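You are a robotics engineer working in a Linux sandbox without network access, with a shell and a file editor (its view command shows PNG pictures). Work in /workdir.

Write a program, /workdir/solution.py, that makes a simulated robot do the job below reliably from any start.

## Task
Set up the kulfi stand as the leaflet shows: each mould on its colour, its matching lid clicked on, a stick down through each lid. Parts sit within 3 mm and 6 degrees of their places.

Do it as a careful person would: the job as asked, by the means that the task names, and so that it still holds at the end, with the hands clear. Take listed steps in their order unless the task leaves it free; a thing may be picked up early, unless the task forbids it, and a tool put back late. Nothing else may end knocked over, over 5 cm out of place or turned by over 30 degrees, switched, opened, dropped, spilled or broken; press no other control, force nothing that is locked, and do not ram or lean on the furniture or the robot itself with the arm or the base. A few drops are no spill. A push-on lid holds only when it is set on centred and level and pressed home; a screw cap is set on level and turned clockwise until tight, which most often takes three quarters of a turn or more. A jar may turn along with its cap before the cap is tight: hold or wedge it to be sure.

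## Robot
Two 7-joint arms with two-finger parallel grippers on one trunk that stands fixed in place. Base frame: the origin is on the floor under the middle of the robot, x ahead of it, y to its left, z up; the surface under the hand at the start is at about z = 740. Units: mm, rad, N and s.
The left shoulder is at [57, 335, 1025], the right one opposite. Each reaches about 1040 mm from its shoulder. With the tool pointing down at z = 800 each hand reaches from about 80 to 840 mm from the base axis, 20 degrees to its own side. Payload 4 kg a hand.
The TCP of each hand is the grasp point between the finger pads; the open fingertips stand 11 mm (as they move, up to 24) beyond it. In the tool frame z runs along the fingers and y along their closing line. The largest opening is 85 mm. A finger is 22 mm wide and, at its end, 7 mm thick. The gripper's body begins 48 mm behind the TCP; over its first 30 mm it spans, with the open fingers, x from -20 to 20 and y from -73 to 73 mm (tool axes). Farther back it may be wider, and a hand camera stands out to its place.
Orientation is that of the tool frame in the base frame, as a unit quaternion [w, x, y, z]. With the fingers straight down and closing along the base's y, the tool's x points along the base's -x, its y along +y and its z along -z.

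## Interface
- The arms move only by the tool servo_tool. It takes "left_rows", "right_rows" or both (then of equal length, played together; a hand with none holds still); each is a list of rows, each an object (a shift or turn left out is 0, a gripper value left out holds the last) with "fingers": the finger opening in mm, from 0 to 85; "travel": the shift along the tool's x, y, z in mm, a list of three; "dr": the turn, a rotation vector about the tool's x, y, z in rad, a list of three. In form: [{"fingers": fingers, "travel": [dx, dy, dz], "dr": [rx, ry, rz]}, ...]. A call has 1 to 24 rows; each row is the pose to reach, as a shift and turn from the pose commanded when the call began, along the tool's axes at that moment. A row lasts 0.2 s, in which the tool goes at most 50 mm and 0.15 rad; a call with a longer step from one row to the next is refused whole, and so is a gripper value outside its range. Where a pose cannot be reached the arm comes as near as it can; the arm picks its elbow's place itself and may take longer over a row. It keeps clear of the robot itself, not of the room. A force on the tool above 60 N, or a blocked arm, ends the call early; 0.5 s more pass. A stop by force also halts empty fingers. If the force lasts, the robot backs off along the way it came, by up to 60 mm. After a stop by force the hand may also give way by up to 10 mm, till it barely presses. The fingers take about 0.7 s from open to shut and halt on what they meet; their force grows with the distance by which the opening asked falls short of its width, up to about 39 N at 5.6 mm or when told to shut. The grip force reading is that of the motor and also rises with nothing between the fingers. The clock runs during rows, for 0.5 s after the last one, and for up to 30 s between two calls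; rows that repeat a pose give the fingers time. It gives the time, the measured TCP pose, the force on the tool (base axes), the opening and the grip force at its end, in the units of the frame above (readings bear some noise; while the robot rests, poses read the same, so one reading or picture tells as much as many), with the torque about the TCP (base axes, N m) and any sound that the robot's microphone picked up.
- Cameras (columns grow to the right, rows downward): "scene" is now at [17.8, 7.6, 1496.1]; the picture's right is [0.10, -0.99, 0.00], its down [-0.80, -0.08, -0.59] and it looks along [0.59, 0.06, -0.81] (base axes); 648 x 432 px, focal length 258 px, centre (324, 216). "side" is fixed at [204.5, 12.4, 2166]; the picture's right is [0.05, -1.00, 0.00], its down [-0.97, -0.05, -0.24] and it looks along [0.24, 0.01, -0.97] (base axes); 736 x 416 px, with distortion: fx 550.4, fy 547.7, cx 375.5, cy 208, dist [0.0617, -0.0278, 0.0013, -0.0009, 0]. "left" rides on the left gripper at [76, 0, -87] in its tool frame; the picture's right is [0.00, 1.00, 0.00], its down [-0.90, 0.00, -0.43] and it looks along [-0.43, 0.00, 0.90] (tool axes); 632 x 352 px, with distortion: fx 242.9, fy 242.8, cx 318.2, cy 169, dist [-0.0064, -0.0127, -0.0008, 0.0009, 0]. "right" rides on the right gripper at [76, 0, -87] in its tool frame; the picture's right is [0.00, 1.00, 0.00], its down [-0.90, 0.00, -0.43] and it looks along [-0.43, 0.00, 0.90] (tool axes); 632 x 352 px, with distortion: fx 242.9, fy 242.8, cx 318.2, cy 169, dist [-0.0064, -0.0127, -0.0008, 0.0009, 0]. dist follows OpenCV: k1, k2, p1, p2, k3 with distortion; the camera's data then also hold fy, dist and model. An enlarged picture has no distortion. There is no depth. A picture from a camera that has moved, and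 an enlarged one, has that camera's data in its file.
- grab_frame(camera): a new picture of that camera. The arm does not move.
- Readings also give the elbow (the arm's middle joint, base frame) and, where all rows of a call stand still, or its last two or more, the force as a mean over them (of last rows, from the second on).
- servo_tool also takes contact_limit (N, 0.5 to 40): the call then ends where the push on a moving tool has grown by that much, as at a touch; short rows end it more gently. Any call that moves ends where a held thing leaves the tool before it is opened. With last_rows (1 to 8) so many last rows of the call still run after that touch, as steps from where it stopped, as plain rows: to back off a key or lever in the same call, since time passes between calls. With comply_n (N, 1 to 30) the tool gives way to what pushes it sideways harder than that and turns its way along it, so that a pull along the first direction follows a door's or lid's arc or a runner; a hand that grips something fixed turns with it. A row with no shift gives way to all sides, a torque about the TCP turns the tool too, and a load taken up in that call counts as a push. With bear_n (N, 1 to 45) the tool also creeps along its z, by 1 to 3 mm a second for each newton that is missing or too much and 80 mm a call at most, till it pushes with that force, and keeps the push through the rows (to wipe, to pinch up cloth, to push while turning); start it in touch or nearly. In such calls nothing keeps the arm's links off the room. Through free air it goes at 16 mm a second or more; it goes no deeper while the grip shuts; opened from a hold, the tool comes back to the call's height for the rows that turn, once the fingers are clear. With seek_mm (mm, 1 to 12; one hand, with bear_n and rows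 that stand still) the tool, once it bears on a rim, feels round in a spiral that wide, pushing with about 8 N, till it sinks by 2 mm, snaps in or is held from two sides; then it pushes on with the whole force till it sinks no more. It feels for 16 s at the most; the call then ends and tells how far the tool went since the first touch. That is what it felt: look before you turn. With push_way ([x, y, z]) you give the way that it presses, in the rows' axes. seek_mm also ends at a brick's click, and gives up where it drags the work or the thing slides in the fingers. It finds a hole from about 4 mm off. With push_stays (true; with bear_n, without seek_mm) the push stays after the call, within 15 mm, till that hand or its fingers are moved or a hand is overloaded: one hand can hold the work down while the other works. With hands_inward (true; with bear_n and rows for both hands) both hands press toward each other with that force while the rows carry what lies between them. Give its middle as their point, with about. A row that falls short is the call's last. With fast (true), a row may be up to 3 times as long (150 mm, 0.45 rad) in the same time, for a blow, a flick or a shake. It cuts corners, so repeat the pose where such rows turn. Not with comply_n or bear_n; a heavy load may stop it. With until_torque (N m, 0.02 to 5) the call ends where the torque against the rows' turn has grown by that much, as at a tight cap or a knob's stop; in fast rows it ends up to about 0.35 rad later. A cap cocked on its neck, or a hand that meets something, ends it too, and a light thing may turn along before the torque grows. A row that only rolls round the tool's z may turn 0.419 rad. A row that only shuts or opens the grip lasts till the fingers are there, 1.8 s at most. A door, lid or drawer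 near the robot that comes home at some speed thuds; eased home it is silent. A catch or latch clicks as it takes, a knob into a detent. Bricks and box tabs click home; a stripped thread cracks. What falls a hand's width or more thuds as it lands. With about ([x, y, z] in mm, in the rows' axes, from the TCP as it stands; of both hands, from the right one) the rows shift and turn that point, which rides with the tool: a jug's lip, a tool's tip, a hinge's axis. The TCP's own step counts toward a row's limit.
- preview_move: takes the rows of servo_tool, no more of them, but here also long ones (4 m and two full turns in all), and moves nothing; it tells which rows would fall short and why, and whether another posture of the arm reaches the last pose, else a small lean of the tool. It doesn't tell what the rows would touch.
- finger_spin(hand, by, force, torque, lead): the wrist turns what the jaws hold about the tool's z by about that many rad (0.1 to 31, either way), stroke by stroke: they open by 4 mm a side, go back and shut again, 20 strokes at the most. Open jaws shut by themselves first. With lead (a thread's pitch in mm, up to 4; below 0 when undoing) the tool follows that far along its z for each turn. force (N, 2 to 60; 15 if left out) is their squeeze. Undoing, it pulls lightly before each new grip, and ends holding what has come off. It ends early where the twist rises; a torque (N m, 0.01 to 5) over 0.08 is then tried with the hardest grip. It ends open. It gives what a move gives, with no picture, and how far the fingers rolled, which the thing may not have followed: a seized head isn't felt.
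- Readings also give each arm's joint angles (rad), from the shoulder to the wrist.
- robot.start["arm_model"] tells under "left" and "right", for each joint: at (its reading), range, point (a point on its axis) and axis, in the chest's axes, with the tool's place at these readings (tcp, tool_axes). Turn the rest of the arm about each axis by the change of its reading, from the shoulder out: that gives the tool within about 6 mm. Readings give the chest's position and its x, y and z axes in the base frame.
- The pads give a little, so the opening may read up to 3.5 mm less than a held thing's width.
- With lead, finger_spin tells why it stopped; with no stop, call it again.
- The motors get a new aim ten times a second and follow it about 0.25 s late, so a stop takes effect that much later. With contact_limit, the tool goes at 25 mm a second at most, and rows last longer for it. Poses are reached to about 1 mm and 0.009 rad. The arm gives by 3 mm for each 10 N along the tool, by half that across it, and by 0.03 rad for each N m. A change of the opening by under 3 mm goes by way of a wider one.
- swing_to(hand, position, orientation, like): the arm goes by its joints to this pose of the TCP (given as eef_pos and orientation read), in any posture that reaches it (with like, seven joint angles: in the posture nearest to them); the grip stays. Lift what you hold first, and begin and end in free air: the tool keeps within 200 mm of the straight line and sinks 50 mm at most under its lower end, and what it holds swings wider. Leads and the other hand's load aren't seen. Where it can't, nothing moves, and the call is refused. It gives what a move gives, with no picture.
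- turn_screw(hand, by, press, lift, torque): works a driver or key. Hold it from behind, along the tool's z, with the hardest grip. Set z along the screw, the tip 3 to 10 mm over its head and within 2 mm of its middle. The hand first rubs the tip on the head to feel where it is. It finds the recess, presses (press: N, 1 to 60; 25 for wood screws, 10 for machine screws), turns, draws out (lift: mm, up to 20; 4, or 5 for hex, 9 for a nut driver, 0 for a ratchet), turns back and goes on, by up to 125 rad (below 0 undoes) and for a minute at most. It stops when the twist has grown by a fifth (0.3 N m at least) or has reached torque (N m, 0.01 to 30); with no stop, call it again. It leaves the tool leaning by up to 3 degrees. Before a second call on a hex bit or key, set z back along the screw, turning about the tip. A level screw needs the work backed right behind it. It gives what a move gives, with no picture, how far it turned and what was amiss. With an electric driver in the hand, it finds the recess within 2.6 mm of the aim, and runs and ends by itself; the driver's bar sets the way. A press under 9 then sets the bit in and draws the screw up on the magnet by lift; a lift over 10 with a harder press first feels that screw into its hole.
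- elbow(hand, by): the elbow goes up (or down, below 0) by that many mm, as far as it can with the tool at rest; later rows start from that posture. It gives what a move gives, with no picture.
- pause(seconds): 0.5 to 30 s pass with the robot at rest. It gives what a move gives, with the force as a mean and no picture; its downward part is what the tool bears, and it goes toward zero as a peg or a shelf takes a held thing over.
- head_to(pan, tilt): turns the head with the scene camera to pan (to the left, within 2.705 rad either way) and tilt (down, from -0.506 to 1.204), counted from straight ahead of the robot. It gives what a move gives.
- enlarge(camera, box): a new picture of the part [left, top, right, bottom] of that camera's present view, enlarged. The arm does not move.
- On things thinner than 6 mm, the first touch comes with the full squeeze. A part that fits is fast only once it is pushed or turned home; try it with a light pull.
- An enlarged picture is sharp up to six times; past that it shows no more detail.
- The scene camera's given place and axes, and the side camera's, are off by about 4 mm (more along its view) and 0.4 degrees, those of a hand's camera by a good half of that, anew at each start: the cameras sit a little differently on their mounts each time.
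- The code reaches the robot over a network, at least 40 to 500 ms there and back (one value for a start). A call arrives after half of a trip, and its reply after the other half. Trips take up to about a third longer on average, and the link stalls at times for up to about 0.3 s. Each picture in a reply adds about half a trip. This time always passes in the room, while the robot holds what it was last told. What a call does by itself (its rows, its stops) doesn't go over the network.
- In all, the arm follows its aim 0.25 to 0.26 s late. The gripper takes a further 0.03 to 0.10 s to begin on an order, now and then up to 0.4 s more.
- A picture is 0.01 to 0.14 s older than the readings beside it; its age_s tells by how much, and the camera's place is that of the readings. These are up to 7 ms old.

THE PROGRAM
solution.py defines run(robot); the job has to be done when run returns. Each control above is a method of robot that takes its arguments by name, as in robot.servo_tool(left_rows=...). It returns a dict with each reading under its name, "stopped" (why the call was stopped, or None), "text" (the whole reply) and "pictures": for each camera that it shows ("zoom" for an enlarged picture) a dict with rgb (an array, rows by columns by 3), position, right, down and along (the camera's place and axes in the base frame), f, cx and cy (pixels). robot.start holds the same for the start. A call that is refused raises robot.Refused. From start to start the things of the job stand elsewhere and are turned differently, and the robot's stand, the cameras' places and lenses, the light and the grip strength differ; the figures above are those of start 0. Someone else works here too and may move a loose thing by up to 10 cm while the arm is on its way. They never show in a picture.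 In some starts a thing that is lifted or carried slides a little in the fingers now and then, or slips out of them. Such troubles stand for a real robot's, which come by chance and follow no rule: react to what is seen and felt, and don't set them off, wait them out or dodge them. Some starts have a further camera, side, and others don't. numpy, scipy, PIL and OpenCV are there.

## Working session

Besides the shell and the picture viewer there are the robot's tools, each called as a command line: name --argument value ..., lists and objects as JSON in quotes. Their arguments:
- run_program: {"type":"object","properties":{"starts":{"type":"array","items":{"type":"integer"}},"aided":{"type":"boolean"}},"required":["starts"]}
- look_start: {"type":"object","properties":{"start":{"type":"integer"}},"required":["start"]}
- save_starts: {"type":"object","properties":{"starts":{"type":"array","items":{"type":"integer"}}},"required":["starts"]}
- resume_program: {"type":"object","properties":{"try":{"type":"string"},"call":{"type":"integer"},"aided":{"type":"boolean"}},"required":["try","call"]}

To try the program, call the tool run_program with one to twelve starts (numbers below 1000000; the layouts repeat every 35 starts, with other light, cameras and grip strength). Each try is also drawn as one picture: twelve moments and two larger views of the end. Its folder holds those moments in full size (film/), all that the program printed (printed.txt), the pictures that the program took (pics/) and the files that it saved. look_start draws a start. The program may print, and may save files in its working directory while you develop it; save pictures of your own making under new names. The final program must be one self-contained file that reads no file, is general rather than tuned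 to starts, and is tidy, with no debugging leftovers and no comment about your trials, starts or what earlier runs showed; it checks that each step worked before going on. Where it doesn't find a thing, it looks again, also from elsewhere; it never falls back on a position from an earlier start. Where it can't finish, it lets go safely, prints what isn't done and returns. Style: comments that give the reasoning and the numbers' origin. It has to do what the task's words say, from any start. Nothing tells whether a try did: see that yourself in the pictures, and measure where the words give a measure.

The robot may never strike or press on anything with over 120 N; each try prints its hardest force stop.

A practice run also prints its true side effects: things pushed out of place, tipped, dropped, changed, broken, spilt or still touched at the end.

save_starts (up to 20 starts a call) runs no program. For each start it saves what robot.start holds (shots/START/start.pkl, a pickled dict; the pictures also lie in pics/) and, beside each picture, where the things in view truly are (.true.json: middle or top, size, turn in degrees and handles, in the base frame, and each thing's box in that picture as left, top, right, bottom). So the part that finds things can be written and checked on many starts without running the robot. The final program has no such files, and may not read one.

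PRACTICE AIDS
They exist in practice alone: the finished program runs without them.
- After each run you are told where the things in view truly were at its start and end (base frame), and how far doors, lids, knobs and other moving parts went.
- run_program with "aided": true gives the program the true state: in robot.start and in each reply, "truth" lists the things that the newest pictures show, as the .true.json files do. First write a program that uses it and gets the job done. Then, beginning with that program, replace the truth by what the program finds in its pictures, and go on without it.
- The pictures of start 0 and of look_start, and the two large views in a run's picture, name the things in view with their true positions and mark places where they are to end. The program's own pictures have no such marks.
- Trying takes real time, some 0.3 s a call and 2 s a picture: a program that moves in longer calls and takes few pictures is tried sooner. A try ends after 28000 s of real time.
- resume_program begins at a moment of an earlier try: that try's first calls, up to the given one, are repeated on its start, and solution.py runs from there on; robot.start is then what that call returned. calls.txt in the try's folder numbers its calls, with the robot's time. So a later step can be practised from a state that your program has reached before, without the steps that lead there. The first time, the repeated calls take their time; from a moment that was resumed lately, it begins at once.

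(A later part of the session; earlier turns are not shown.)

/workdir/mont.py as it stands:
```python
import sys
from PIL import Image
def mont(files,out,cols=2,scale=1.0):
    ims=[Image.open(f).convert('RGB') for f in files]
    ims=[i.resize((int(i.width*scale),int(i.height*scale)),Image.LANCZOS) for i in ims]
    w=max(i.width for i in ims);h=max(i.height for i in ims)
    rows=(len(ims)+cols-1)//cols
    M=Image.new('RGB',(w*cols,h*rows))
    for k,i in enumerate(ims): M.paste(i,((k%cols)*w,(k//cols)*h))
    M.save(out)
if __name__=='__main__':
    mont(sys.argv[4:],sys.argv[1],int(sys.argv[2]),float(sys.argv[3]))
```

```bash
cd /workdir; cat > dev/g.py <<'EOF'
import numpy as np, pickle, cv2
from scipy.spatial.transform import Rotation as Rot
from scipy.optimize import least_squares
from scipy.ndimage import map_coordinates, gaussian_filter1d
np.set_printoptions(precision=3,suppress=True,linewidth=170)
MP=np.array([76,0,-87.]); MA=np.array([[0,1,0],[-.9028,0,-.43],[-.43,0,.9028]]); MA/=np.linalg.norm(MA,axis=1)[:,None]
def cam(p,e=np.zeros(6),usetool=False):
    A=np.array([p['right'],p['down'],p['along']],float); u,_,v=np.linalg.svd(A); A=u@v; c=np.array(p['position'],float)
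    if usetool:
        t,R=p['tool']; A=MA@R.T; c=t+R@MP
    return c+A.T@e[:3], Rot.from_rotvec(e[3:]/1000).as_matrix()@A
def proj(p,P,e=np.zeros(6),usetool=False):
    c,A=cam(p,e,usetool); v=(np.atleast_2d(P)-c)@A.T; x=v[:,:2]/v[:,2:]
    if 'dist' in p:
        k1,k2,p1,p2,k3=p['dist']; r2=(x**2).sum(1); a,b=x.T
        g=1+k1*r2+k2*r2**2+k3*r2**3
        x=np.c_[a*g+2*p1*a*b+p2*(r2+2*a*a), b*g+p1*(r2+2*b*b)+2*p2*a*b]
    return x*[p['f'],p.get('fy',p['f'])]+[p['cx'],p['cy']]
def search(img,uv,n,half,pol=1):
    s=np.arange(-half,half+.01,.5)
    xy=uv[:,None]+s[None,:,None]*n[:,None]-.5
    pr=map_coordinates(img,[xy[...,1],xy[...,0]],order=1,cval=np.nan)
    g=gaussian_filter1d(pr,1.5,axis=1,order=1)
    g=np.abs(g) if pol==0 else g*pol
    ok=np.isfinite(g).all(1); g=np.nan_to_num(g)
    k=np.clip(g.argmax(1),1,len(s)-2); i=np.arange(len(k))
    a,b,c=g[i,k-1],g[i,k],g[i,k+1]
    d=s[k]+.5*np.clip(.5*(a-c)/np.minimum(a-2*b+c,-1e-9),-1,1)
    return uv+d[:,None]*n, b*ok
EOF
cat > dev/fit1.py <<'EOF'
from g import *
S=[p for p in pickle.load(open('../runs/003_start1/shots.pkl','rb'))]
def model(q,idx):
    # q: x,y,z,yaw,pitch,width ; idx: (k,side,v)
    k,sd,v=idx.T
    u=(k-1.5)*q[4]+sd*q[5]/2
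    c,s=np.cos(q[3]),np.sin(q[3])
    return np.c_[q[0]+c*u-s*v,q[1]+s*u+c*v,np.full(len(u),q[2])], np.array([c,s,0])*sd[:,None], np.array([-s,c,0])
idx=np.array([(k,sd,v) for k in range(4) for sd in(-1,1) for v in np.r_[-41:-16:3,17:42:3]],float)
for usetool in(False,True):
  for sel in ('zoom','full'):
    V=[p for p in S if ('dist' in p)==(sel=='full')]
    x=np.r_[575,0,748,-np.pi/2,59,38,np.zeros(6)]
    for half in(6,4,2,1.2):
        M=[]
        for p in V:
            rgb=p['rgb'].astype(float); im=(rgb.max(2)-rgb.min(2))
            P,N,T=model(x,idx); uv=proj(p,P,x[6:],usetool); t=proj(p,P+T,x[6:],usetool)-uv; sc=np.linalg.norm(t,axis=1); t/=sc[:,None]
            n=np.c_[t[:,1],-t[:,0]]; n*=np.sign((n*(proj(p,P+N,x[6:],usetool)-uv)).sum(1))[:,None]
            q,g=search(im,uv,n,max(2,half*sc.mean()),-1); ok=g>3
            M.append((p,idx[ok],q[ok],n[ok],sc[ok]))
        def res(x,split=False):
            r=[((proj(p,model(x,i)[0],x[6:],usetool)-q)*n).sum(1)/sc for p,i,q,n,sc in M]
            return r if split else np.concatenate(r)
        o=least_squares(res,x,loss='soft_l1',f_scale=.2,x_scale='jac'); x=o.x
    print(usetool,sel,x, np.median(np.abs(o.fun)))
    print('   ',np.array([np.median(np.abs(r)) for r in res(x,True)]))
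EOF
cd dev; python3 fit1.py
```

```text
False zoom [  87.961   -1.269  325.996   -1.566   61.784   39.414   -0.286 -182.712  378.833    4.99     0.416    2.875] nan
    [nan nan nan nan nan nan nan nan nan nan nan nan nan nan nan]
False full [ 562.052    0.922  388.755   -1.567   61.946   39.145    0.017 -156.065  321.69     6.356    2.383   -3.387] 0.17553271587976615
    [0.158 0.162 0.132 0.405 0.289 0.169 0.111]
True zoom [1437.073    0.549  744.9     -1.571   60.928   39.378   -0.789    3.32     4.784  -15.042    0.201   -0.141] nan
    [nan nan nan nan nan nan nan nan nan nan nan nan nan nan nan]
True full [ 559.193    0.351  861.47    -1.58    62.099   39.125    1.27    48.222 -105.071    2.888    7.357   -9.529] 0.20552801365937642
    [0.225 0.147 0.176 0.412 0.291 0.218 0.154]
numpy/_core/fromnumeric.py:3860: RuntimeWarning: Mean of empty slice.
  return _methods._mean(a, axis=axis, dtype=dtype,
numpy/_core/_methods.py:144: RuntimeWarning: invalid value encountered in scalar divide
  ret = ret.dtype.type(ret / rcount)
```

```bash
cd /workdir/dev; cat > fit1.py <<'EOF'
from g import *
S=[p for p in pickle.load(open('../runs/003_start1/shots.pkl','rb'))]
def model(q,idx):
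    k,sd,v,end=idx.T
    u=(k-1.5)*q[4]+np.where(end,v,sd*q[5]/2); v=np.where(end,sd*q[12],v)
    c,s=np.cos(q[3]),np.sin(q[3]); U=np.array([c,s,0]); V=np.array([-s,c,0]); e=end[:,None]>0
    return np.c_[q[0]+c*u-s*v,q[1]+s*u+c*v,np.full(len(u),q[2])], np.where(e,V,U)*sd[:,None], np.where(e,U,V)
idx=np.array([(k,sd,v,0) for k in range(4) for sd in(-1,1) for v in np.r_[-41:-16:3,17:42:3]]+[(k,sd,v,1) for k in range(4) for sd in(-1,1) for v in range(-15,16,3)],float)
for usetool in(False,True):
  for sel in ('zoom','full'):
    V=[p for p in S if ('dist' in p)==(sel=='full')]
    x=np.r_[575,0,748,-np.pi/2,62,39,np.zeros(6),44.5]
    for half in(6,4,2,1.2):
        M=[]
        for p in V:
            rgb=p['rgb'].astype(float); im=(rgb.max(2)-rgb.min(2))
            P,N,T=model(x,idx); uv=proj(p,P,x[6:12],usetool); t=proj(p,P+T,x[6:12],usetool)-uv; sc=np.linalg.norm(t,axis=1); t/=sc[:,None]
            n=np.c_[t[:,1],-t[:,0]]; n*=np.sign((n*(proj(p,P+N,x[6:12],usetool)-uv)).sum(1))[:,None]
            q,g=search(im,uv,n,max(2,half*sc.mean()),-1); ok=g>2
            M.append((p,idx[ok],q[ok],n[ok],sc[ok]))
        def res(x,split=False):
            r=[((proj(p,model(x,i)[0],x[6:12],usetool)-q)*n).sum(1)/sc for p,i,q,n,sc in M]
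            return r if split else np.concatenate(r+[x[6:12]*.02])
        o=least_squares(res,x,loss='soft_l1',f_scale=.2,x_scale='jac'); x=o.x
    print(usetool,sel,x, np.median(np.abs(o.fun)))
    print('   ',np.array([np.median(np.abs(r)) for r in res(x,True)]))
EOF
python3 fit1.py
```

```text
False zoom [574.635   0.539 687.932  -1.568  62.159  39.686   0.099 -26.592  50.307   3.643   1.621   2.181  42.914] 0.1058145067834173
    [0.108 0.101 0.053 0.088 0.139 0.194 0.139 0.179 0.139 0.069 0.117 0.099 0.116 0.068 0.063]
False full [574.57    0.432 706.272  -1.57   62.071  39.168   0.168 -18.434  34.261   3.128   2.135  -0.08   42.569] 0.1550689134331517
    [0.146 0.118 0.151 0.223 0.22  0.147 0.145]
True zoom [575.035   0.143 767.033  -1.577  62.021  39.573   1.206   7.262 -19.641   4.705   6.822  -6.161  42.835] 0.10890623276533781
    [0.22  0.099 0.085 0.133 0.047 0.113 0.149 0.192 0.102 0.06  0.044 0.096 0.123 0.064 0.113]
True full [575.109   0.199 701.107  -1.572  61.79   38.961   0.947 -21.15   41.293   4.944   5.135  -2.029  42.366] 0.17038516299627793
    [0.186 0.147 0.175 0.26  0.174 0.141 0.171]
```

```bash
cd /workdir/dev
cat > p1_base.py <<'EOF'
import cv2
import numpy as np
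from scipy.ndimage import gaussian_filter1d, map_coordinates
from scipy.optimize import least_squares
from scipy.spatial.transform import Rotation

UP = np.array([0.0, 0.0, 1.0])
TAU = 2 * np.pi


class Trouble(Exception):
    """A step did not work out; the caller looks at the table afresh."""


# ---------------------------------------------------------------------------
# Poses
# ---------------------------------------------------------------------------

def unit(v):
    v = np.asarray(v, float)
    return v / np.maximum(np.linalg.norm(v, axis=-1, keepdims=True), 1e-12)


def turn(rotvec):
    return Rotation.from_rotvec(rotvec).as_matrix()


def rotvec_of(R):
    return Rotation.from_matrix(R).as_rotvec()


def swing(a, b):
    """Rotation vector of the shortest turn from direction a to direction b."""
    c = np.cross(a, b)
    s = np.linalg.norm(c)
    if s < 1e-9:
        return np.zeros(3) if np.dot(a, b) > 0 else np.pi * unit(np.cross(a, [0.6, 0.8, 0.1]))
    return c / s * np.arctan2(s, np.dot(a, b))


def angle_between(a, b):
    return float(np.arccos(np.clip(np.dot(unit(a), unit(b)), -1, 1)))


def wrap(a):
    return (a + np.pi) % TAU - np.pi


class Pose:
    """A place p and axes R (columns); a * b chains them, a(points) maps points."""

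    def __init__(self, p=(0, 0, 0), R=None):
        self.p = np.array(p, float)
        self.R = np.eye(3) if R is None else np.array(R, float)

    def __mul__(self, other):
        return Pose(self(other.p), self.R @ other.R)

    def __call__(self, points):
        return np.asarray(points, float) @ self.R.T + self.p

    def inverse(self):
        return Pose(-self.R.T @ self.p, self.R.T)

    def shifted(self, by):
        return Pose(self.p + by, self.R)

    def raised(self, by):
        return self.shifted(by * UP)

    @property
    def axis(self):
        return self.R[:, 2]

    @property
    def yaw(self):
        return float(np.arctan2(self.R[1, 0], self.R[0, 0]))

    @property
    def tilt(self):
        return angle_between(self.axis, UP)


def level(p, yaw=0.0):
    return Pose(p, turn(yaw * UP))


def along(p, axis):
    """Pose of a round thing with its foot at p and this axis."""
    return Pose(p, turn(swing(UP, unit(axis))))


def pointing_down(heading):
    """Tool axes with the fingers down and the hand camera looking along heading."""
    return turn(heading * UP) @ np.diag([-1.0, 1.0, -1.0])


def lean_and_heading(R):
    lean = swing(-UP, R[:, 2])
    x = turn(-lean) @ R[:, 0]
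    return lean, np.arctan2(-x[1], -x[0])
EOF
cat > p3_arm.py <<'EOF'


# ---------------------------------------------------------------------------
# Arms
# ---------------------------------------------------------------------------

UPPER_ARM, FOREARM, HAND = 421.0, 314.0, 309.5   # link lengths, from arm_model
REACH = 718.0        # shoulder to wrist; the last 17 mm would need a straight elbow
ROLL_GAP = 0.45      # rad kept from the stop of the last joint
ROW_MM, ROW_RAD = 42.0, 0.135   # a little under the limits of one row


class Arm:
    """One arm. All its moves start from the measured pose, so errors don't add up."""

    def __init__(self, rig, name):
        self.rig, self.name = rig, name
        self.side = 1 if name == "left" else -1
        self.shoulder = np.array([57.0, 335.0 * self.side, 1025.0])

    def reading(self, key):
        return self.rig.last[f"{self.name}_{key}"]

    @property
    def pose(self):
        w, x, y, z = self.reading("orientation")
        return Pose(self.reading("eef_pos"), Rotation.from_quat([x, y, z, w]).as_matrix())

    @property
    def width(self):
        return float(self.reading("width"))

    @property
    def force(self):
        return np.array(self.reading("wrist_force"), float)

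    def posture(self, p, R):
        """(stretch, wrist bend, wrist swivel, roll) with the elbow up, for one pose or many.

        The roll runs from 0 to 2 pi between the last joint's two stops."""
        z = R[..., 2]
        to_wrist = p - HAND * z - self.shoulder
        stretch = np.linalg.norm(to_wrist, axis=-1)
        d = np.clip(stretch, 150, UPPER_ARM + FOREARM - 0.1)[..., None]
        line = unit(to_wrist)
        hinge = unit(np.cross(UP, line))
        ahead = (UPPER_ARM ** 2 - FOREARM ** 2 + d ** 2) / (2 * d)
        elbow = ahead * line + np.sqrt(np.maximum(UPPER_ARM ** 2 - ahead ** 2, 0)) * np.cross(line, hinge)
        forearm = unit(d * line - elbow)
        bend = np.arccos(np.clip((forearm * z).sum(-1), -1, 1))
        pivot = unit(np.cross(forearm, z))
        swivel = np.arccos(np.clip((pivot * hinge).sum(-1), -1, 1))
        y = R[..., 1]
        roll = np.arctan2(-(np.cross(pivot, y) * z).sum(-1), (pivot * y).sum(-1)) % TAU
        return stretch, bend, swivel, roll

    def reaches(self, p, R):
        """Whether poses lie well inside the joint ranges and off the straight wrist."""
        stretch, bend, swivel, roll = self.posture(p, R)
        return ((stretch < REACH) & (stretch > 330) & (bend > 0.35) & (bend < 1.9)
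                & (swivel < 1.7) & (abs(roll - np.pi) < np.pi - ROLL_GAP))

    def within_reach(self, pose):
        """The pose, leaned outward just as far as the arm's length calls for."""
        about = unit(np.cross(pose.p - self.shoulder, UP))
        for lean in np.arange(0, 1.0, 0.02):
            leaned = Pose(pose.p, turn(about * lean) @ pose.R)
            if self.posture(leaned.p, leaned.R)[0] < REACH:
                break
        return leaned

    def play(self, poses, fingers=None, **options):
        """Runs through the poses, one a row. Gives the reason of a stop, or None."""
        calls = -(-len(poses) // 24)
        for part in np.array_split(np.arange(len(poses)), calls):
            here = self.pose
            back, rows, before = here.inverse(), [], Pose()
            for k in part:
                rel = back * poses[k]
                if (np.linalg.norm(rel.p - before.p) > 49.5
                        or np.linalg.norm(rotvec_of(before.R.T @ rel.R)) > 0.149):
                    raise Trouble(f"the {self.name} arm has not kept to its path")
                before = rel
                rows.append({"travel": rel.p.tolist(), "dr": rotvec_of(rel.R).tolist()})
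                if fingers is not None:
                    rows[-1]["fingers"] = float(fingers)
            stop = self.rig.call("servo_tool", **{f"{self.name}_rows": rows}, **options)["stopped"]
            if stop:
                return stop
        return None

    def path(self, goal, step=ROW_MM):
        """Poses along a straight line, turning the way round that the last joint allows."""
        here = self.pose
        (lean0, heading0), (lean1, heading1) = lean_and_heading(here.R), lean_and_heading(goal.R)
        roll_now = np.pi - self.side * self.reading("joint angles")[6]
        by = wrap(heading1 - heading0)
        if abs(by) > 0.2:
            roll_by = self.posture(goal.p, goal.R)[3] - roll_now
            by += TAU * np.round((roll_by - by) / TAU)
        angle = abs(by) + np.linalg.norm(lean1 - lean0)
        n = max(1, int(np.ceil(max(np.linalg.norm(goal.p - here.p) / step, angle / ROW_RAD))))
        return [Pose(here.p + (goal.p - here.p) * t,
                     turn(lean0 + (lean1 - lean0) * t) @ pointing_down(heading0 + by * t))
                for t in np.arange(1, n + 1) / n]

    def go(self, goal, step=ROW_MM, fingers=None, tolerance=6.0):
        """A move through free air; small corrections follow until it is within tolerance."""
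        for _ in range(4):
            stop = self.play(self.path(goal, step), fingers)
            if stop:
                raise Trouble(f"the {self.name} arm was stopped: {stop}")
            off = np.linalg.norm(self.pose.p - goal.p)
            askew = np.linalg.norm(rotvec_of(self.pose.R.T @ goal.R))
            if off < tolerance and askew < max(0.004, tolerance / 150):
                return
        if off > max(2.0, tolerance) or askew > 0.04:
            raise Trouble(f"the {self.name} arm falls {off:.0f} mm short")

    def grip(self, opening):
        """Sets the fingers and waits for them (0.7 s, and up to 0.5 s before they begin)."""
        self.rig.call("servo_tool", **{f"{self.name}_rows": [{"fingers": float(opening)}] * 4})

    @property
    def rest(self):
        """Out to the side: clear of the other arm and of the scene camera's view of the work."""
        return Pose([330, 560 * self.side, 1060], pointing_down(2.2 * self.side))

    def take_rest_posture(self):
        """Brings the joints into the elbow-up posture that posture() reckons with."""
        x, y, z, w = Rotation.from_matrix(self.rest.R).as_quat()
        self.rig.call("swing_to", hand=self.name, position=self.rest.p.tolist(), orientation=[w, x, y, z],
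                      like=[-0.69, 0.1, 0.0, 1.7, 0.0, 1.35, 1.63])
EOF
cat > x_collect.py <<'EOF'
import pickle
class Rig:
    def __init__(s,robot):
        s.robot=robot; s.last=robot.start; s.shots=[]; s.truth={}
    def call(s,name,**kw):
        s.last=getattr(s.robot,name)(**kw); return s.last
    def shot(s,cam,box=None,tag=''):
        if box is None: r=s.call('grab_frame',camera=cam); p=r['pictures'][cam]
        else: r=s.call('enlarge',camera=cam,box=[int(b) for b in box]); p=r['pictures']['zoom']
        p=dict(p); p['tag']=tag; p['cam']=cam; p['truth']=r.get('truth')
        if cam in('left','right'): t=Arm(s,cam).pose; p['tool']=(t.p,t.R); p['width']=Arm(s,cam).width
        s.shots.append(p); return p
    def zoom(s,arm,P,halfw,tag=''):
        t=arm.pose
        c=t([76,0,-87.]); A=t.R@np.array([[0,1,0],[-.9028,0,-.43],[-.43,0,.9028]]).T
        v=A.T@(np.array(P)-c); u=v[:2]/v[2]*243+[318.2,169]
        hw=min(315,max(53,halfw/v[2]*243)); hh=hw*352/632
        u=np.clip(u,[hw,hh],[632-hw,352-hh])
        return s.shot(arm.name,[u[0]-hw,u[1]-hh,u[0]+hw,u[1]+hh],tag)
def run(robot):
    g=Rig(robot); L,R=Arm(g,'left'),Arm(g,'right')
    for a in(L,R):
        a.take_rest_posture(); print(a.name,a.pose.p,a.reading('joint angles'),a.posture(a.pose.p,a.pose.R),g.last['stopped'],g.last['time_s'])
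    g.call('head_to',pan=0,tilt=0.9)
    p=g.shot('scene',tag='survey'); T=g.last['truth']
    def pix(P):
        v=np.array([p['right'],p['down'],p['along']])@(np.array(P)-p['position']); return v[:2]/v[2]*p['f']+[p['cx'],p['cy']]
    for y in(-300,0,300):
        u=pix([600,y,760]); hw=p['f']*0.42
        g.shot('scene',[u[0]-hw,u[1]-hw/1.5,u[0]+hw,u[1]+hw/1.5],'survey')
    def look(a,P,roll,dist,lean=(0,0,0),slant=.4):
        P=np.array(P,float); az=np.arctan2(*(P-a.shoulder)[1::-1])
        Rr=turn(np.array(lean,float))@pointing_down(az+roll)
        for _ in range(3):
            t=Pose(P-Rr@[76-slant*dist,0,dist-87],Rr); t=a.within_reach(t); Rr=t.R
        z=max(a.pose.p[2],t.p[2],940)
        a.go(a.within_reach(Pose([*a.pose.p[:2],z],a.pose.R))); a.go(a.within_reach(Pose([*t.p[:2],z],t.R))); a.go(t)
        print(a.name,np.round(a.pose.p-t.p,1),a.reading('joint angles'),np.round(a.posture(t.p,t.R),2))
    st=[t for t in T if 'stand' in t['name']][0]; S=[*st['centre'][:2],748]
    for a in(L,R):
        for roll,lean in((1.3,(0,0,0)),(np.pi,(0,-.45,0)),(4.9,(0,0,0))) [::a.side]:
            look(a,S,roll,280,lean); g.zoom(a,S,250,'stand')
        if a is L:
            h=[t for t in T if 'holder' in t['name']][0]
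            for roll in(4.7,np.pi,1.5): look(a,h['centre'],roll,290); g.zoom(a,h['centre'],260,'holder')
            for t in [t for t in T if 'stick' in t['name']][::3]:
                P=np.array(t['centre'])+[0,0,30]
                look(a,P,1.8,190,slant=.45); g.shot(a.name,tag='stickfull'); g.zoom(a,P,90,'stick')
        else:
            for t in T:
                if t['name'].endswith('lid') or t['name'].endswith('mould'):
                    lid=t['name'].endswith('lid')
                    look(a,t['centre'],4.5 if t['centre'][0]<700 else 3.3,190 if lid else 220); g.zoom(a,t['centre'],75 if lid else 100,t['name'])
        a.go(a.within_reach(Pose([*a.pose.p[:2],1000],a.pose.R))); a.go(a.rest)
    g.shot('scene',tag='end')
    pickle.dump((T,g.shots),open('shots.pkl','wb'))
EOF
cat p1_base.py p3_arm.py x_collect.py > ../solution.py
```

```text
(no output)
```

run_program --starts '[1]' --aided true

```text
start 1: the program crashed; ended at 17 s after 7 calls; force stops 0; side effects: none; picture: runs/005_start1/film.png
truly, at the start (base frame, mm): kulfi stand middle [575.0, 0.0, 775.0], turned -90.0 degrees; white mould holder middle [605.0, 323.0, 754.0], turned 15.0 degrees; orange kulfi mould middle [471.0, -94.0, 782.0], turned 48.0 degrees; bamboo stick middle [519.0, 201.0, 817.0], turned -75.0 degrees; green kulfi mould middle [432.0, -321.0, 782.0], turned -48.0 degrees; bamboo stick middle [592.0, 220.0, 817.0], turned -75.0 degrees; pink kulfi mould middle [669.0, 81.0, 782.0], turned 6.0 degrees; bamboo stick middle [666.0, 239.0, 817.0], turned -76.0 degrees; blue kulfi mould middle [708.0, -82.0, 783.0], turned -107.0 degrees; bamboo stick middle [739.0, 258.0, 817.0], turned -75.0 degrees; orange mould lid middle [555.0, -418.0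, 750.0], turned 121.0 degrees; green mould lid middle [727.0, -272.0, 760.0], turned -19.0 degrees; pink mould lid middle [815.0, -331.0, 750.0], turned 35.0 degrees; blue mould lid middle [654.0, -348.0, 760.0], turned 16.0 degrees; kulfi parts board middle [616.0, 280.0, 759.0], turned -75.0 degrees; kulfi parts board middle [615.0, -270.0, 749.0], turned -78.0 degrees
truly, at the end (base frame, mm): kulfi stand middle [575.0, 0.0, 775.0], turned -90.0 degrees; white mould holder middle [605.0, 323.0, 754.0], turned 15.0 degrees; orange kulfi mould middle [471.0, -94.0, 782.0], turned 48.0 degrees; bamboo stick middle [519.0, 201.0, 817.0], turned -75.0 degrees; green kulfi mould middle [432.0, -321.0, 782.0], turned -48.0 degrees; bamboo stick middle [592.0, 220.0, 817.0], turned -75.0 degrees; pink kulfi mould middle [669.0, 81.0, 782.0], turned 6.0 degrees; bamboo stick middle [666.0, 239.0, 817.0], turned -76.0 degrees; blue kulfi mould middle [708.0, -82.0, 783.0], turned -107.0 degrees; bamboo stick middle [739.0, 258.0, 817.0], turned -75.0 degrees; orange mould lid middle [555.0, -418.0, 750.0], turned 121.0 degrees; green mould lid middle [727.0, -272.0, 760.0], turned -19.0 degrees; pink mould lid middle [815.0, -331.0, 750.0], turned 35.0 degrees; blue mould lid middle [654.0, -348.0, 760.0], turned 16.0 degrees
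left [ 330.   559.8 1059.9] [-0.646, 0.115, 0.072, 1.691, -0.009, 1.337, 1.663] (np.float64(494.04123146583805), np.float64(1.3355752066956723), np.float64(0.0008176989290275722), np.float64(1.507550556344081)) None 8.8
right [ 329.9 -560.7 1059.8] [-0.621, 0.117, 0.101, 1.691, -0.012, 1.337, 1.665] (np.float64(494.327125772636), np.float64(1.335442720820884), np.float64(0.000819965457825357), np.float64(4.771524380003224)) None 12.4
Traceback (most recent call last):
  File "solution.py", line 276, in run
    look(a,S,roll,280,lean); g.zoom(a,S,250,'stand')
    ~~~~^^^^^^^^^^^^^^^^^^^
  File "solution.py", line 270, in look
    z=max(a.pose.p[2],t.p[2],940)
          ^^^^^^
  File "solution.py", line 127, in pose
    w, x, y, z = self.reading("orientation")
                 ~~~~~~~~~~~~^^^^^^^^^^^^^^^
  File "solution.py", line 123, in reading
    return self.rig.last[f"{self.name}_{key}"]
           ~~~~~~~~~~~~~^^^^^^^^^^^^^^^^^^^^^^
KeyError: 'left_orientation'
```

```bash
cd /workdir/dev; sed -i 's/s.last=getattr(s.robot,name)(\*\*kw); return s.last/r=getattr(s.robot,name)(**kw); s.last={**s.last,**r}; return r/' x_collect.py; cat p1_base.py p3_arm.py x_collect.py > ../solution.py
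```

```text
(no output)
```

run_program --starts '[1]' --aided true

```text
start 1: the program ran to its end; ended at 156 s after 91 calls; force stops 0; side effects: none; picture: runs/006_start1/film.png
truly, at the start (base frame, mm): kulfi stand middle [575.0, 0.0, 775.0], turned -90.0 degrees; white mould holder middle [605.0, 323.0, 754.0], turned 15.0 degrees; orange kulfi mould middle [471.0, -94.0, 782.0], turned 48.0 degrees; bamboo stick middle [519.0, 201.0, 817.0], turned -75.0 degrees; green kulfi mould middle [432.0, -321.0, 782.0], turned -48.0 degrees; bamboo stick middle [592.0, 220.0, 817.0], turned -75.0 degrees; pink kulfi mould middle [669.0, 81.0, 782.0], turned 6.0 degrees; bamboo stick middle [666.0, 239.0, 817.0], turned -76.0 degrees; blue kulfi mould middle [708.0, -82.0, 783.0], turned -107.0 degrees; bamboo stick middle [739.0, 258.0, 817.0], turned -75.0 degrees; orange mould lid middle [555.0, -418.0, 750.0], turned 121.0 degrees; green mould lid middle [727.0, -272.0, 760.0], turned -19.0 degrees; pink mould lid middle [815.0, -331.0, 750.0], turned 35.0 degrees; blue mould lid middle [654.0, -348.0, 760.0], turned 16.0 degrees; kulfi parts board middle [616.0, 280.0, 759.0], turned -75.0 degrees; kulfi parts board middle [615.0, -270.0, 749.0], turned -78.0 degrees
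truly, at the end (base frame, mm): kulfi stand middle [575.0, 0.0, 775.0], turned -90.0 degrees; white mould holder middle [605.0, 323.0, 754.0], turned 15.0 degrees; orange kulfi mould middle [471.0, -94.0, 782.0], turned 48.0 degrees; bamboo stick middle [519.0, 201.0, 817.0], turned -75.0 degrees; green kulfi mould middle [432.0, -321.0, 782.0], turned -48.0 degrees; bamboo stick middle [592.0, 220.0, 817.0], turned -75.0 degrees; pink kulfi mould middle [669.0, 81.0, 782.0], turned 6.0 degrees; bamboo stick middle [666.0, 239.0, 817.0], turned -76.0 degrees; blue kulfi mould middle [708.0, -82.0, 783.0], turned -107.0 degrees; bamboo stick middle [739.0, 258.0, 817.0], turned -75.0 degrees; orange mould lid middle [555.0, -418.0, 750.0], turned 121.0 degrees; green mould lid middle [727.0, -272.0, 760.0], turned -19.0 degrees; pink mould lid middle [815.0, -331.0, 750.0], turned 35.0 degrees; blue mould lid middle [654.0, -348.0, 760.0], turned 16.0 degrees
left [ 330.1  560.  1060. ] [-0.654, 0.117, 0.061, 1.689, -0.005, 1.337, 1.656] (np.float64(494.02884607324637), np.float64(1.3348223431142183), np.float64(0.0018830471591563896), np.float64(1.516476750374697)) None 8.8
right [ 329.8 -559.9 1060.6] [-0.62, 0.11, 0.099, 1.695, -0.01, 1.333, 1.663] (np.float64(492.83787852901105), np.float64(1.3296003934725136), np.float64(0.0024815927426979968), np.float64(4.769065810727962)) None 12.4
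left [-1.1 -3.2 -0.1] [0.414, 0.841, -0.518, 1.007, 0.387, 1.377, 1.56] [648.7    1.35   0.     1.36]
left [-0.9  0.8 -0.6] [0.899, 0.532, 0.113, 1.627, 0.414, 0.712, -0.513] [5.1767e+02 7.4000e-01 4.9000e-01 3.7200e+00]
left [-1.4  0.3 -1.2] [0.653, 0.794, 0.325, 1.025, -0.236, 1.353, -1.557] [651.47   1.36   0.     4.84]
left [-0.8 -1.3  2. ] [0.171, 0.644, 0.426, 1.269, -0.262, 1.279, -1.283] [600.76   1.26   0.     4.63]
left [-0.8  0.3  0.6] [0.031, 0.719, 0.047, 1.091, -0.037, 1.328, 0.033] [635.78   1.34   0.     3.14]
left [-0.3  1.   0.8] [-0.108, 0.651, -0.351, 1.264, 0.22, 1.262, 1.419] [597.72   1.25   0.     1.57]
left [ 1.3 -1.5 -0.9] [0.052, 0.527, -0.374, 1.517, 0.199, 1.141, 1.168] [537.18   1.12   0.     1.82]
left [0.5 0.3 0.2] [0.052, 1.016, -0.267, 0.539, 0.227, 1.56, 1.269] [711.71   1.57   0.     1.81]
right [ 3.2 -2.2 -3.3] [0.408, 0.85, -0.511, 0.995, 0.386, 1.377, 1.491] [651.47   1.36   0.     4.84]
right [ 0.7 -0.  -1. ] [0.881, 0.538, 0.093, 1.616, 0.419, 0.721, -0.51] [5.1767e+02 7.4000e-01 4.9000e-01 2.5600e+00]
right [-0.7  0.5  0.8] [0.66, 0.787, 0.332, 1.035, -0.239, 1.351, -1.635] [648.7    1.35   0.     1.36]
right [-0.5 -0.5 -0.6] [0.258, 0.567, -0.445, 1.593, 0.271, 1.042, 1.107] [521.39   1.02   0.     4.48]
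right [-0.3  0.5  0.4] [-0.19, 0.34, -0.311, 1.93, 0.127, 0.892, 1.208] [427.39   0.88   0.     4.47]
right [-0.8 -1.8  1. ] [0.48, 0.991, -0.391, 0.754, 0.349, 1.257, 1.203] [690.82   1.27   0.     4.48]
right [-1.1  1.6  0.2] [0.33, 1.025, -0.152, 0.614, 0.138, 1.435, 0.112] [703.91   1.44   0.     3.3 ]
right [ 1.4 -0.1 -2.5] [-0.363, 0.689, -0.3, 1.574, 0.239, 0.915, 1.169] [523.26   0.9    0.     4.5 ]
right [ 5.7  1.7 -0.1] [0.065, 1.054, -0.075, 0.712, 0.068, 1.372, 0.141] [688.93   1.37   0.     3.3 ]
right [ 0.  -3.4  0.8] [-0.026, 1.087, -0.059, 0.691, 0.054, 1.18, 0.148] [696.56   1.2    0.     3.3 ]
right [ 0.8 -0.4  1.1] [-0.18, 0.859, -0.304, 1.171, 0.248, 1.148, 1.208] [615.09   1.13   0.     4.5 ]
```

```bash
cd /workdir; D=$(ls -d runs/*|tail -1); python3 mont.py /tmp/a.png 4 0.75 $(ls $D/pics/*.png | grep -v 000_ | head -20)
```

```text
(no output)
```

View /tmp/a.png

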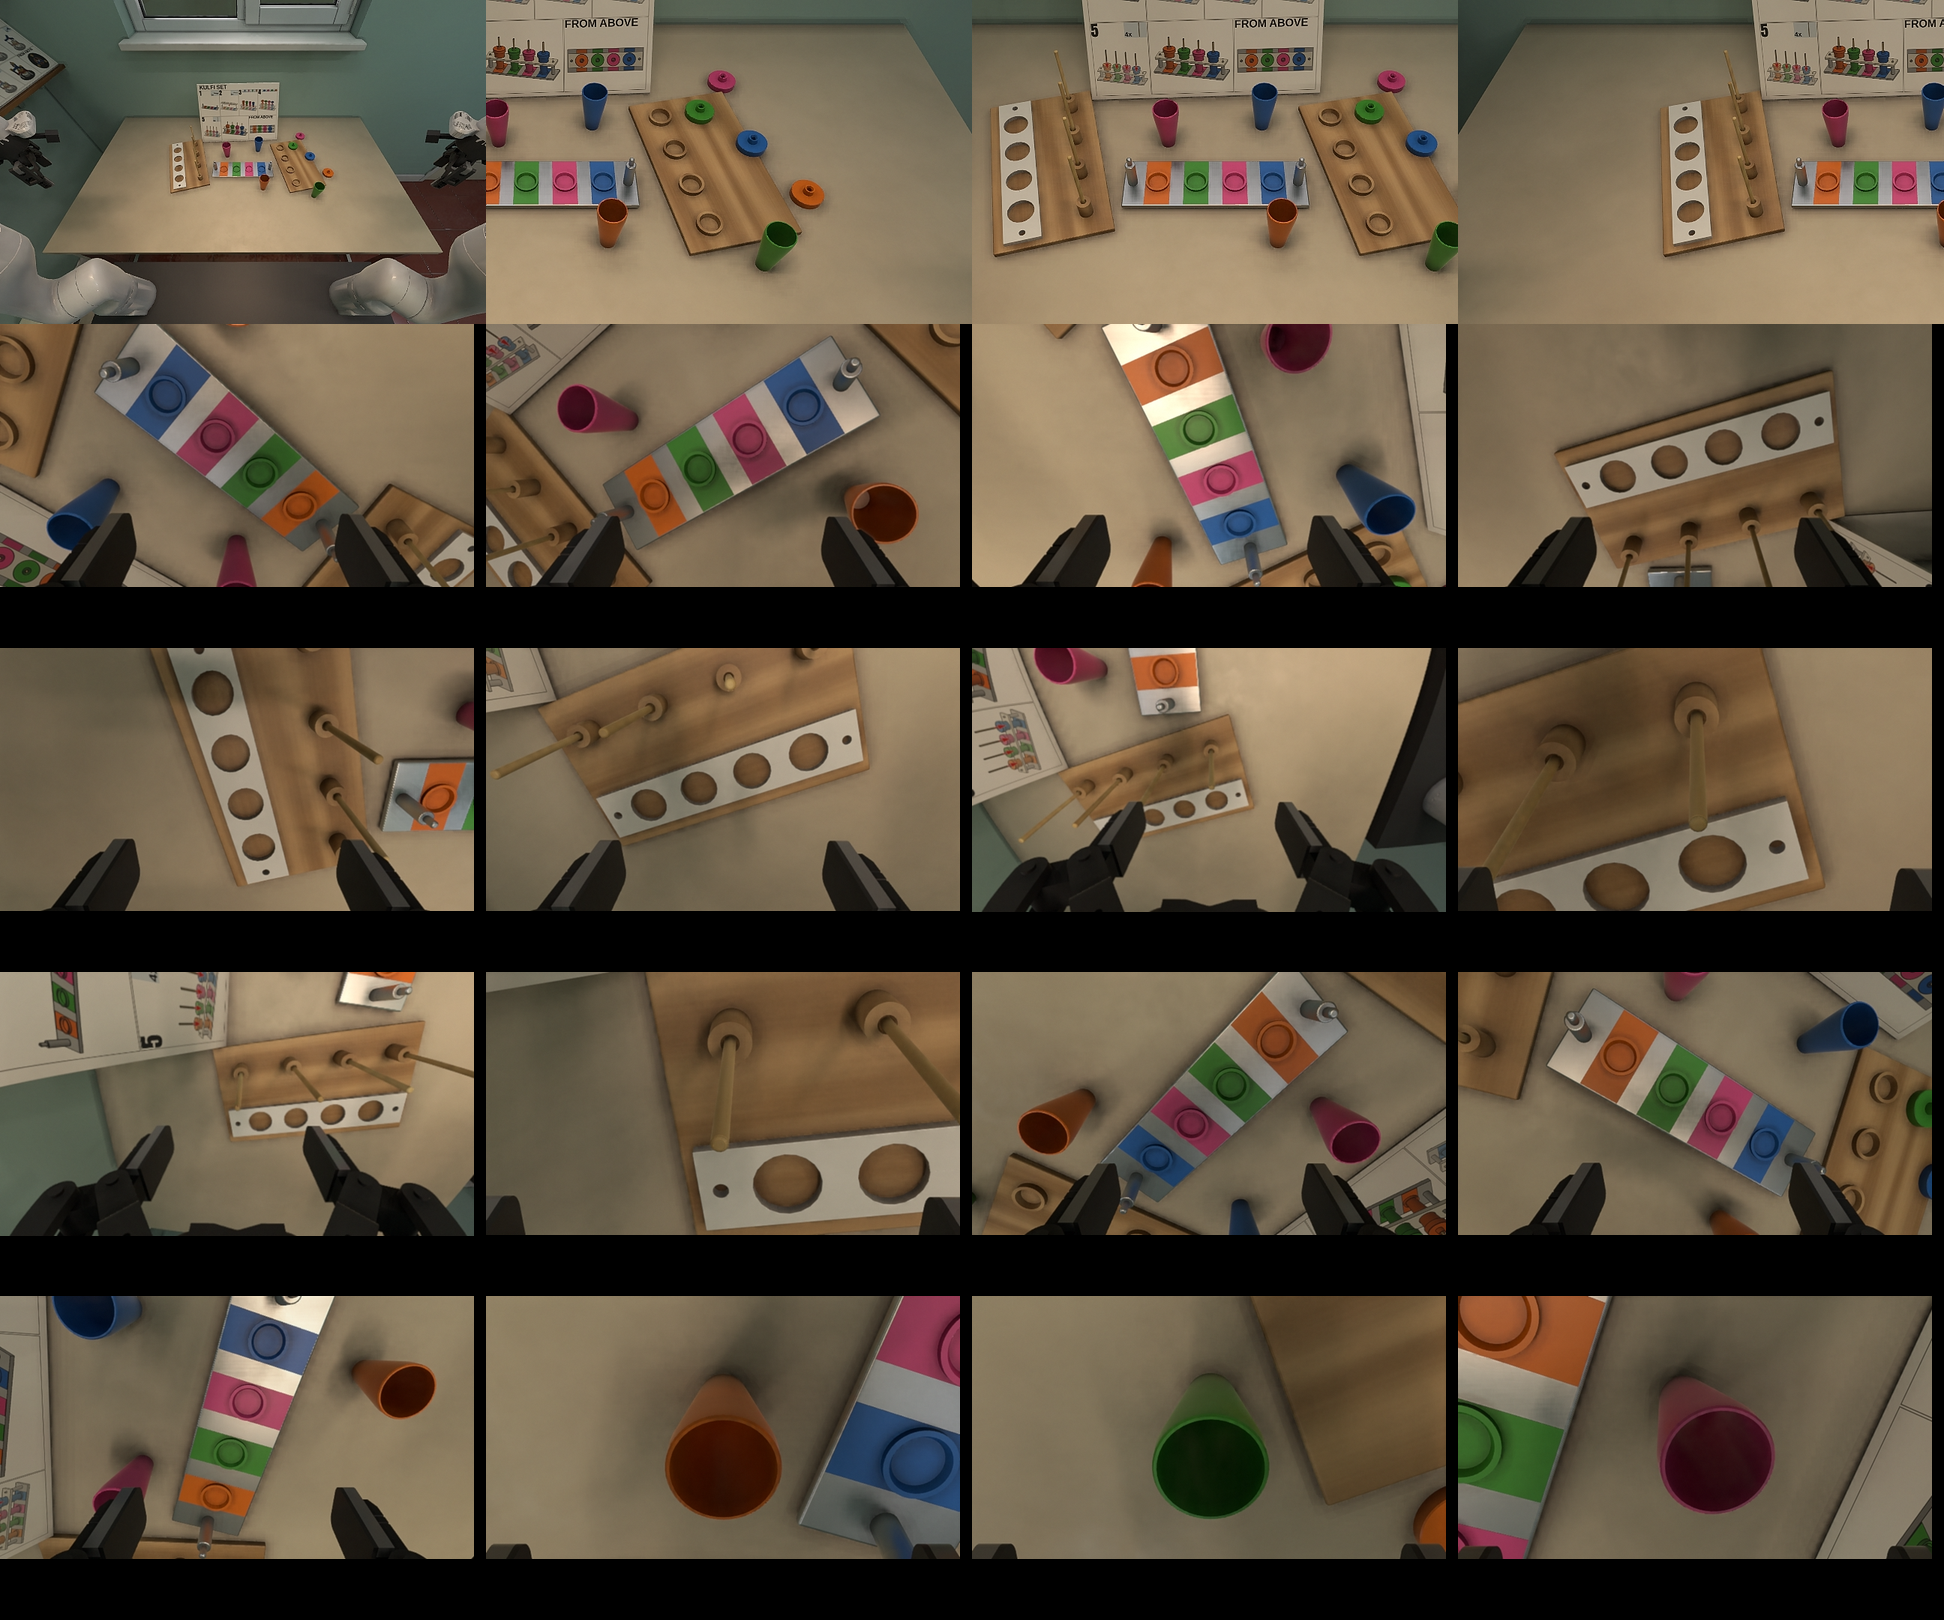

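```bash
cd /workdir/dev; sed -i '/print(a.name,np.round/d; s/; print(a.name,a.pose.p.*$//' x_collect.py; cat p1_base.py p3_arm.py x_collect.py > ../solution.py
```

```text
(no output)
```

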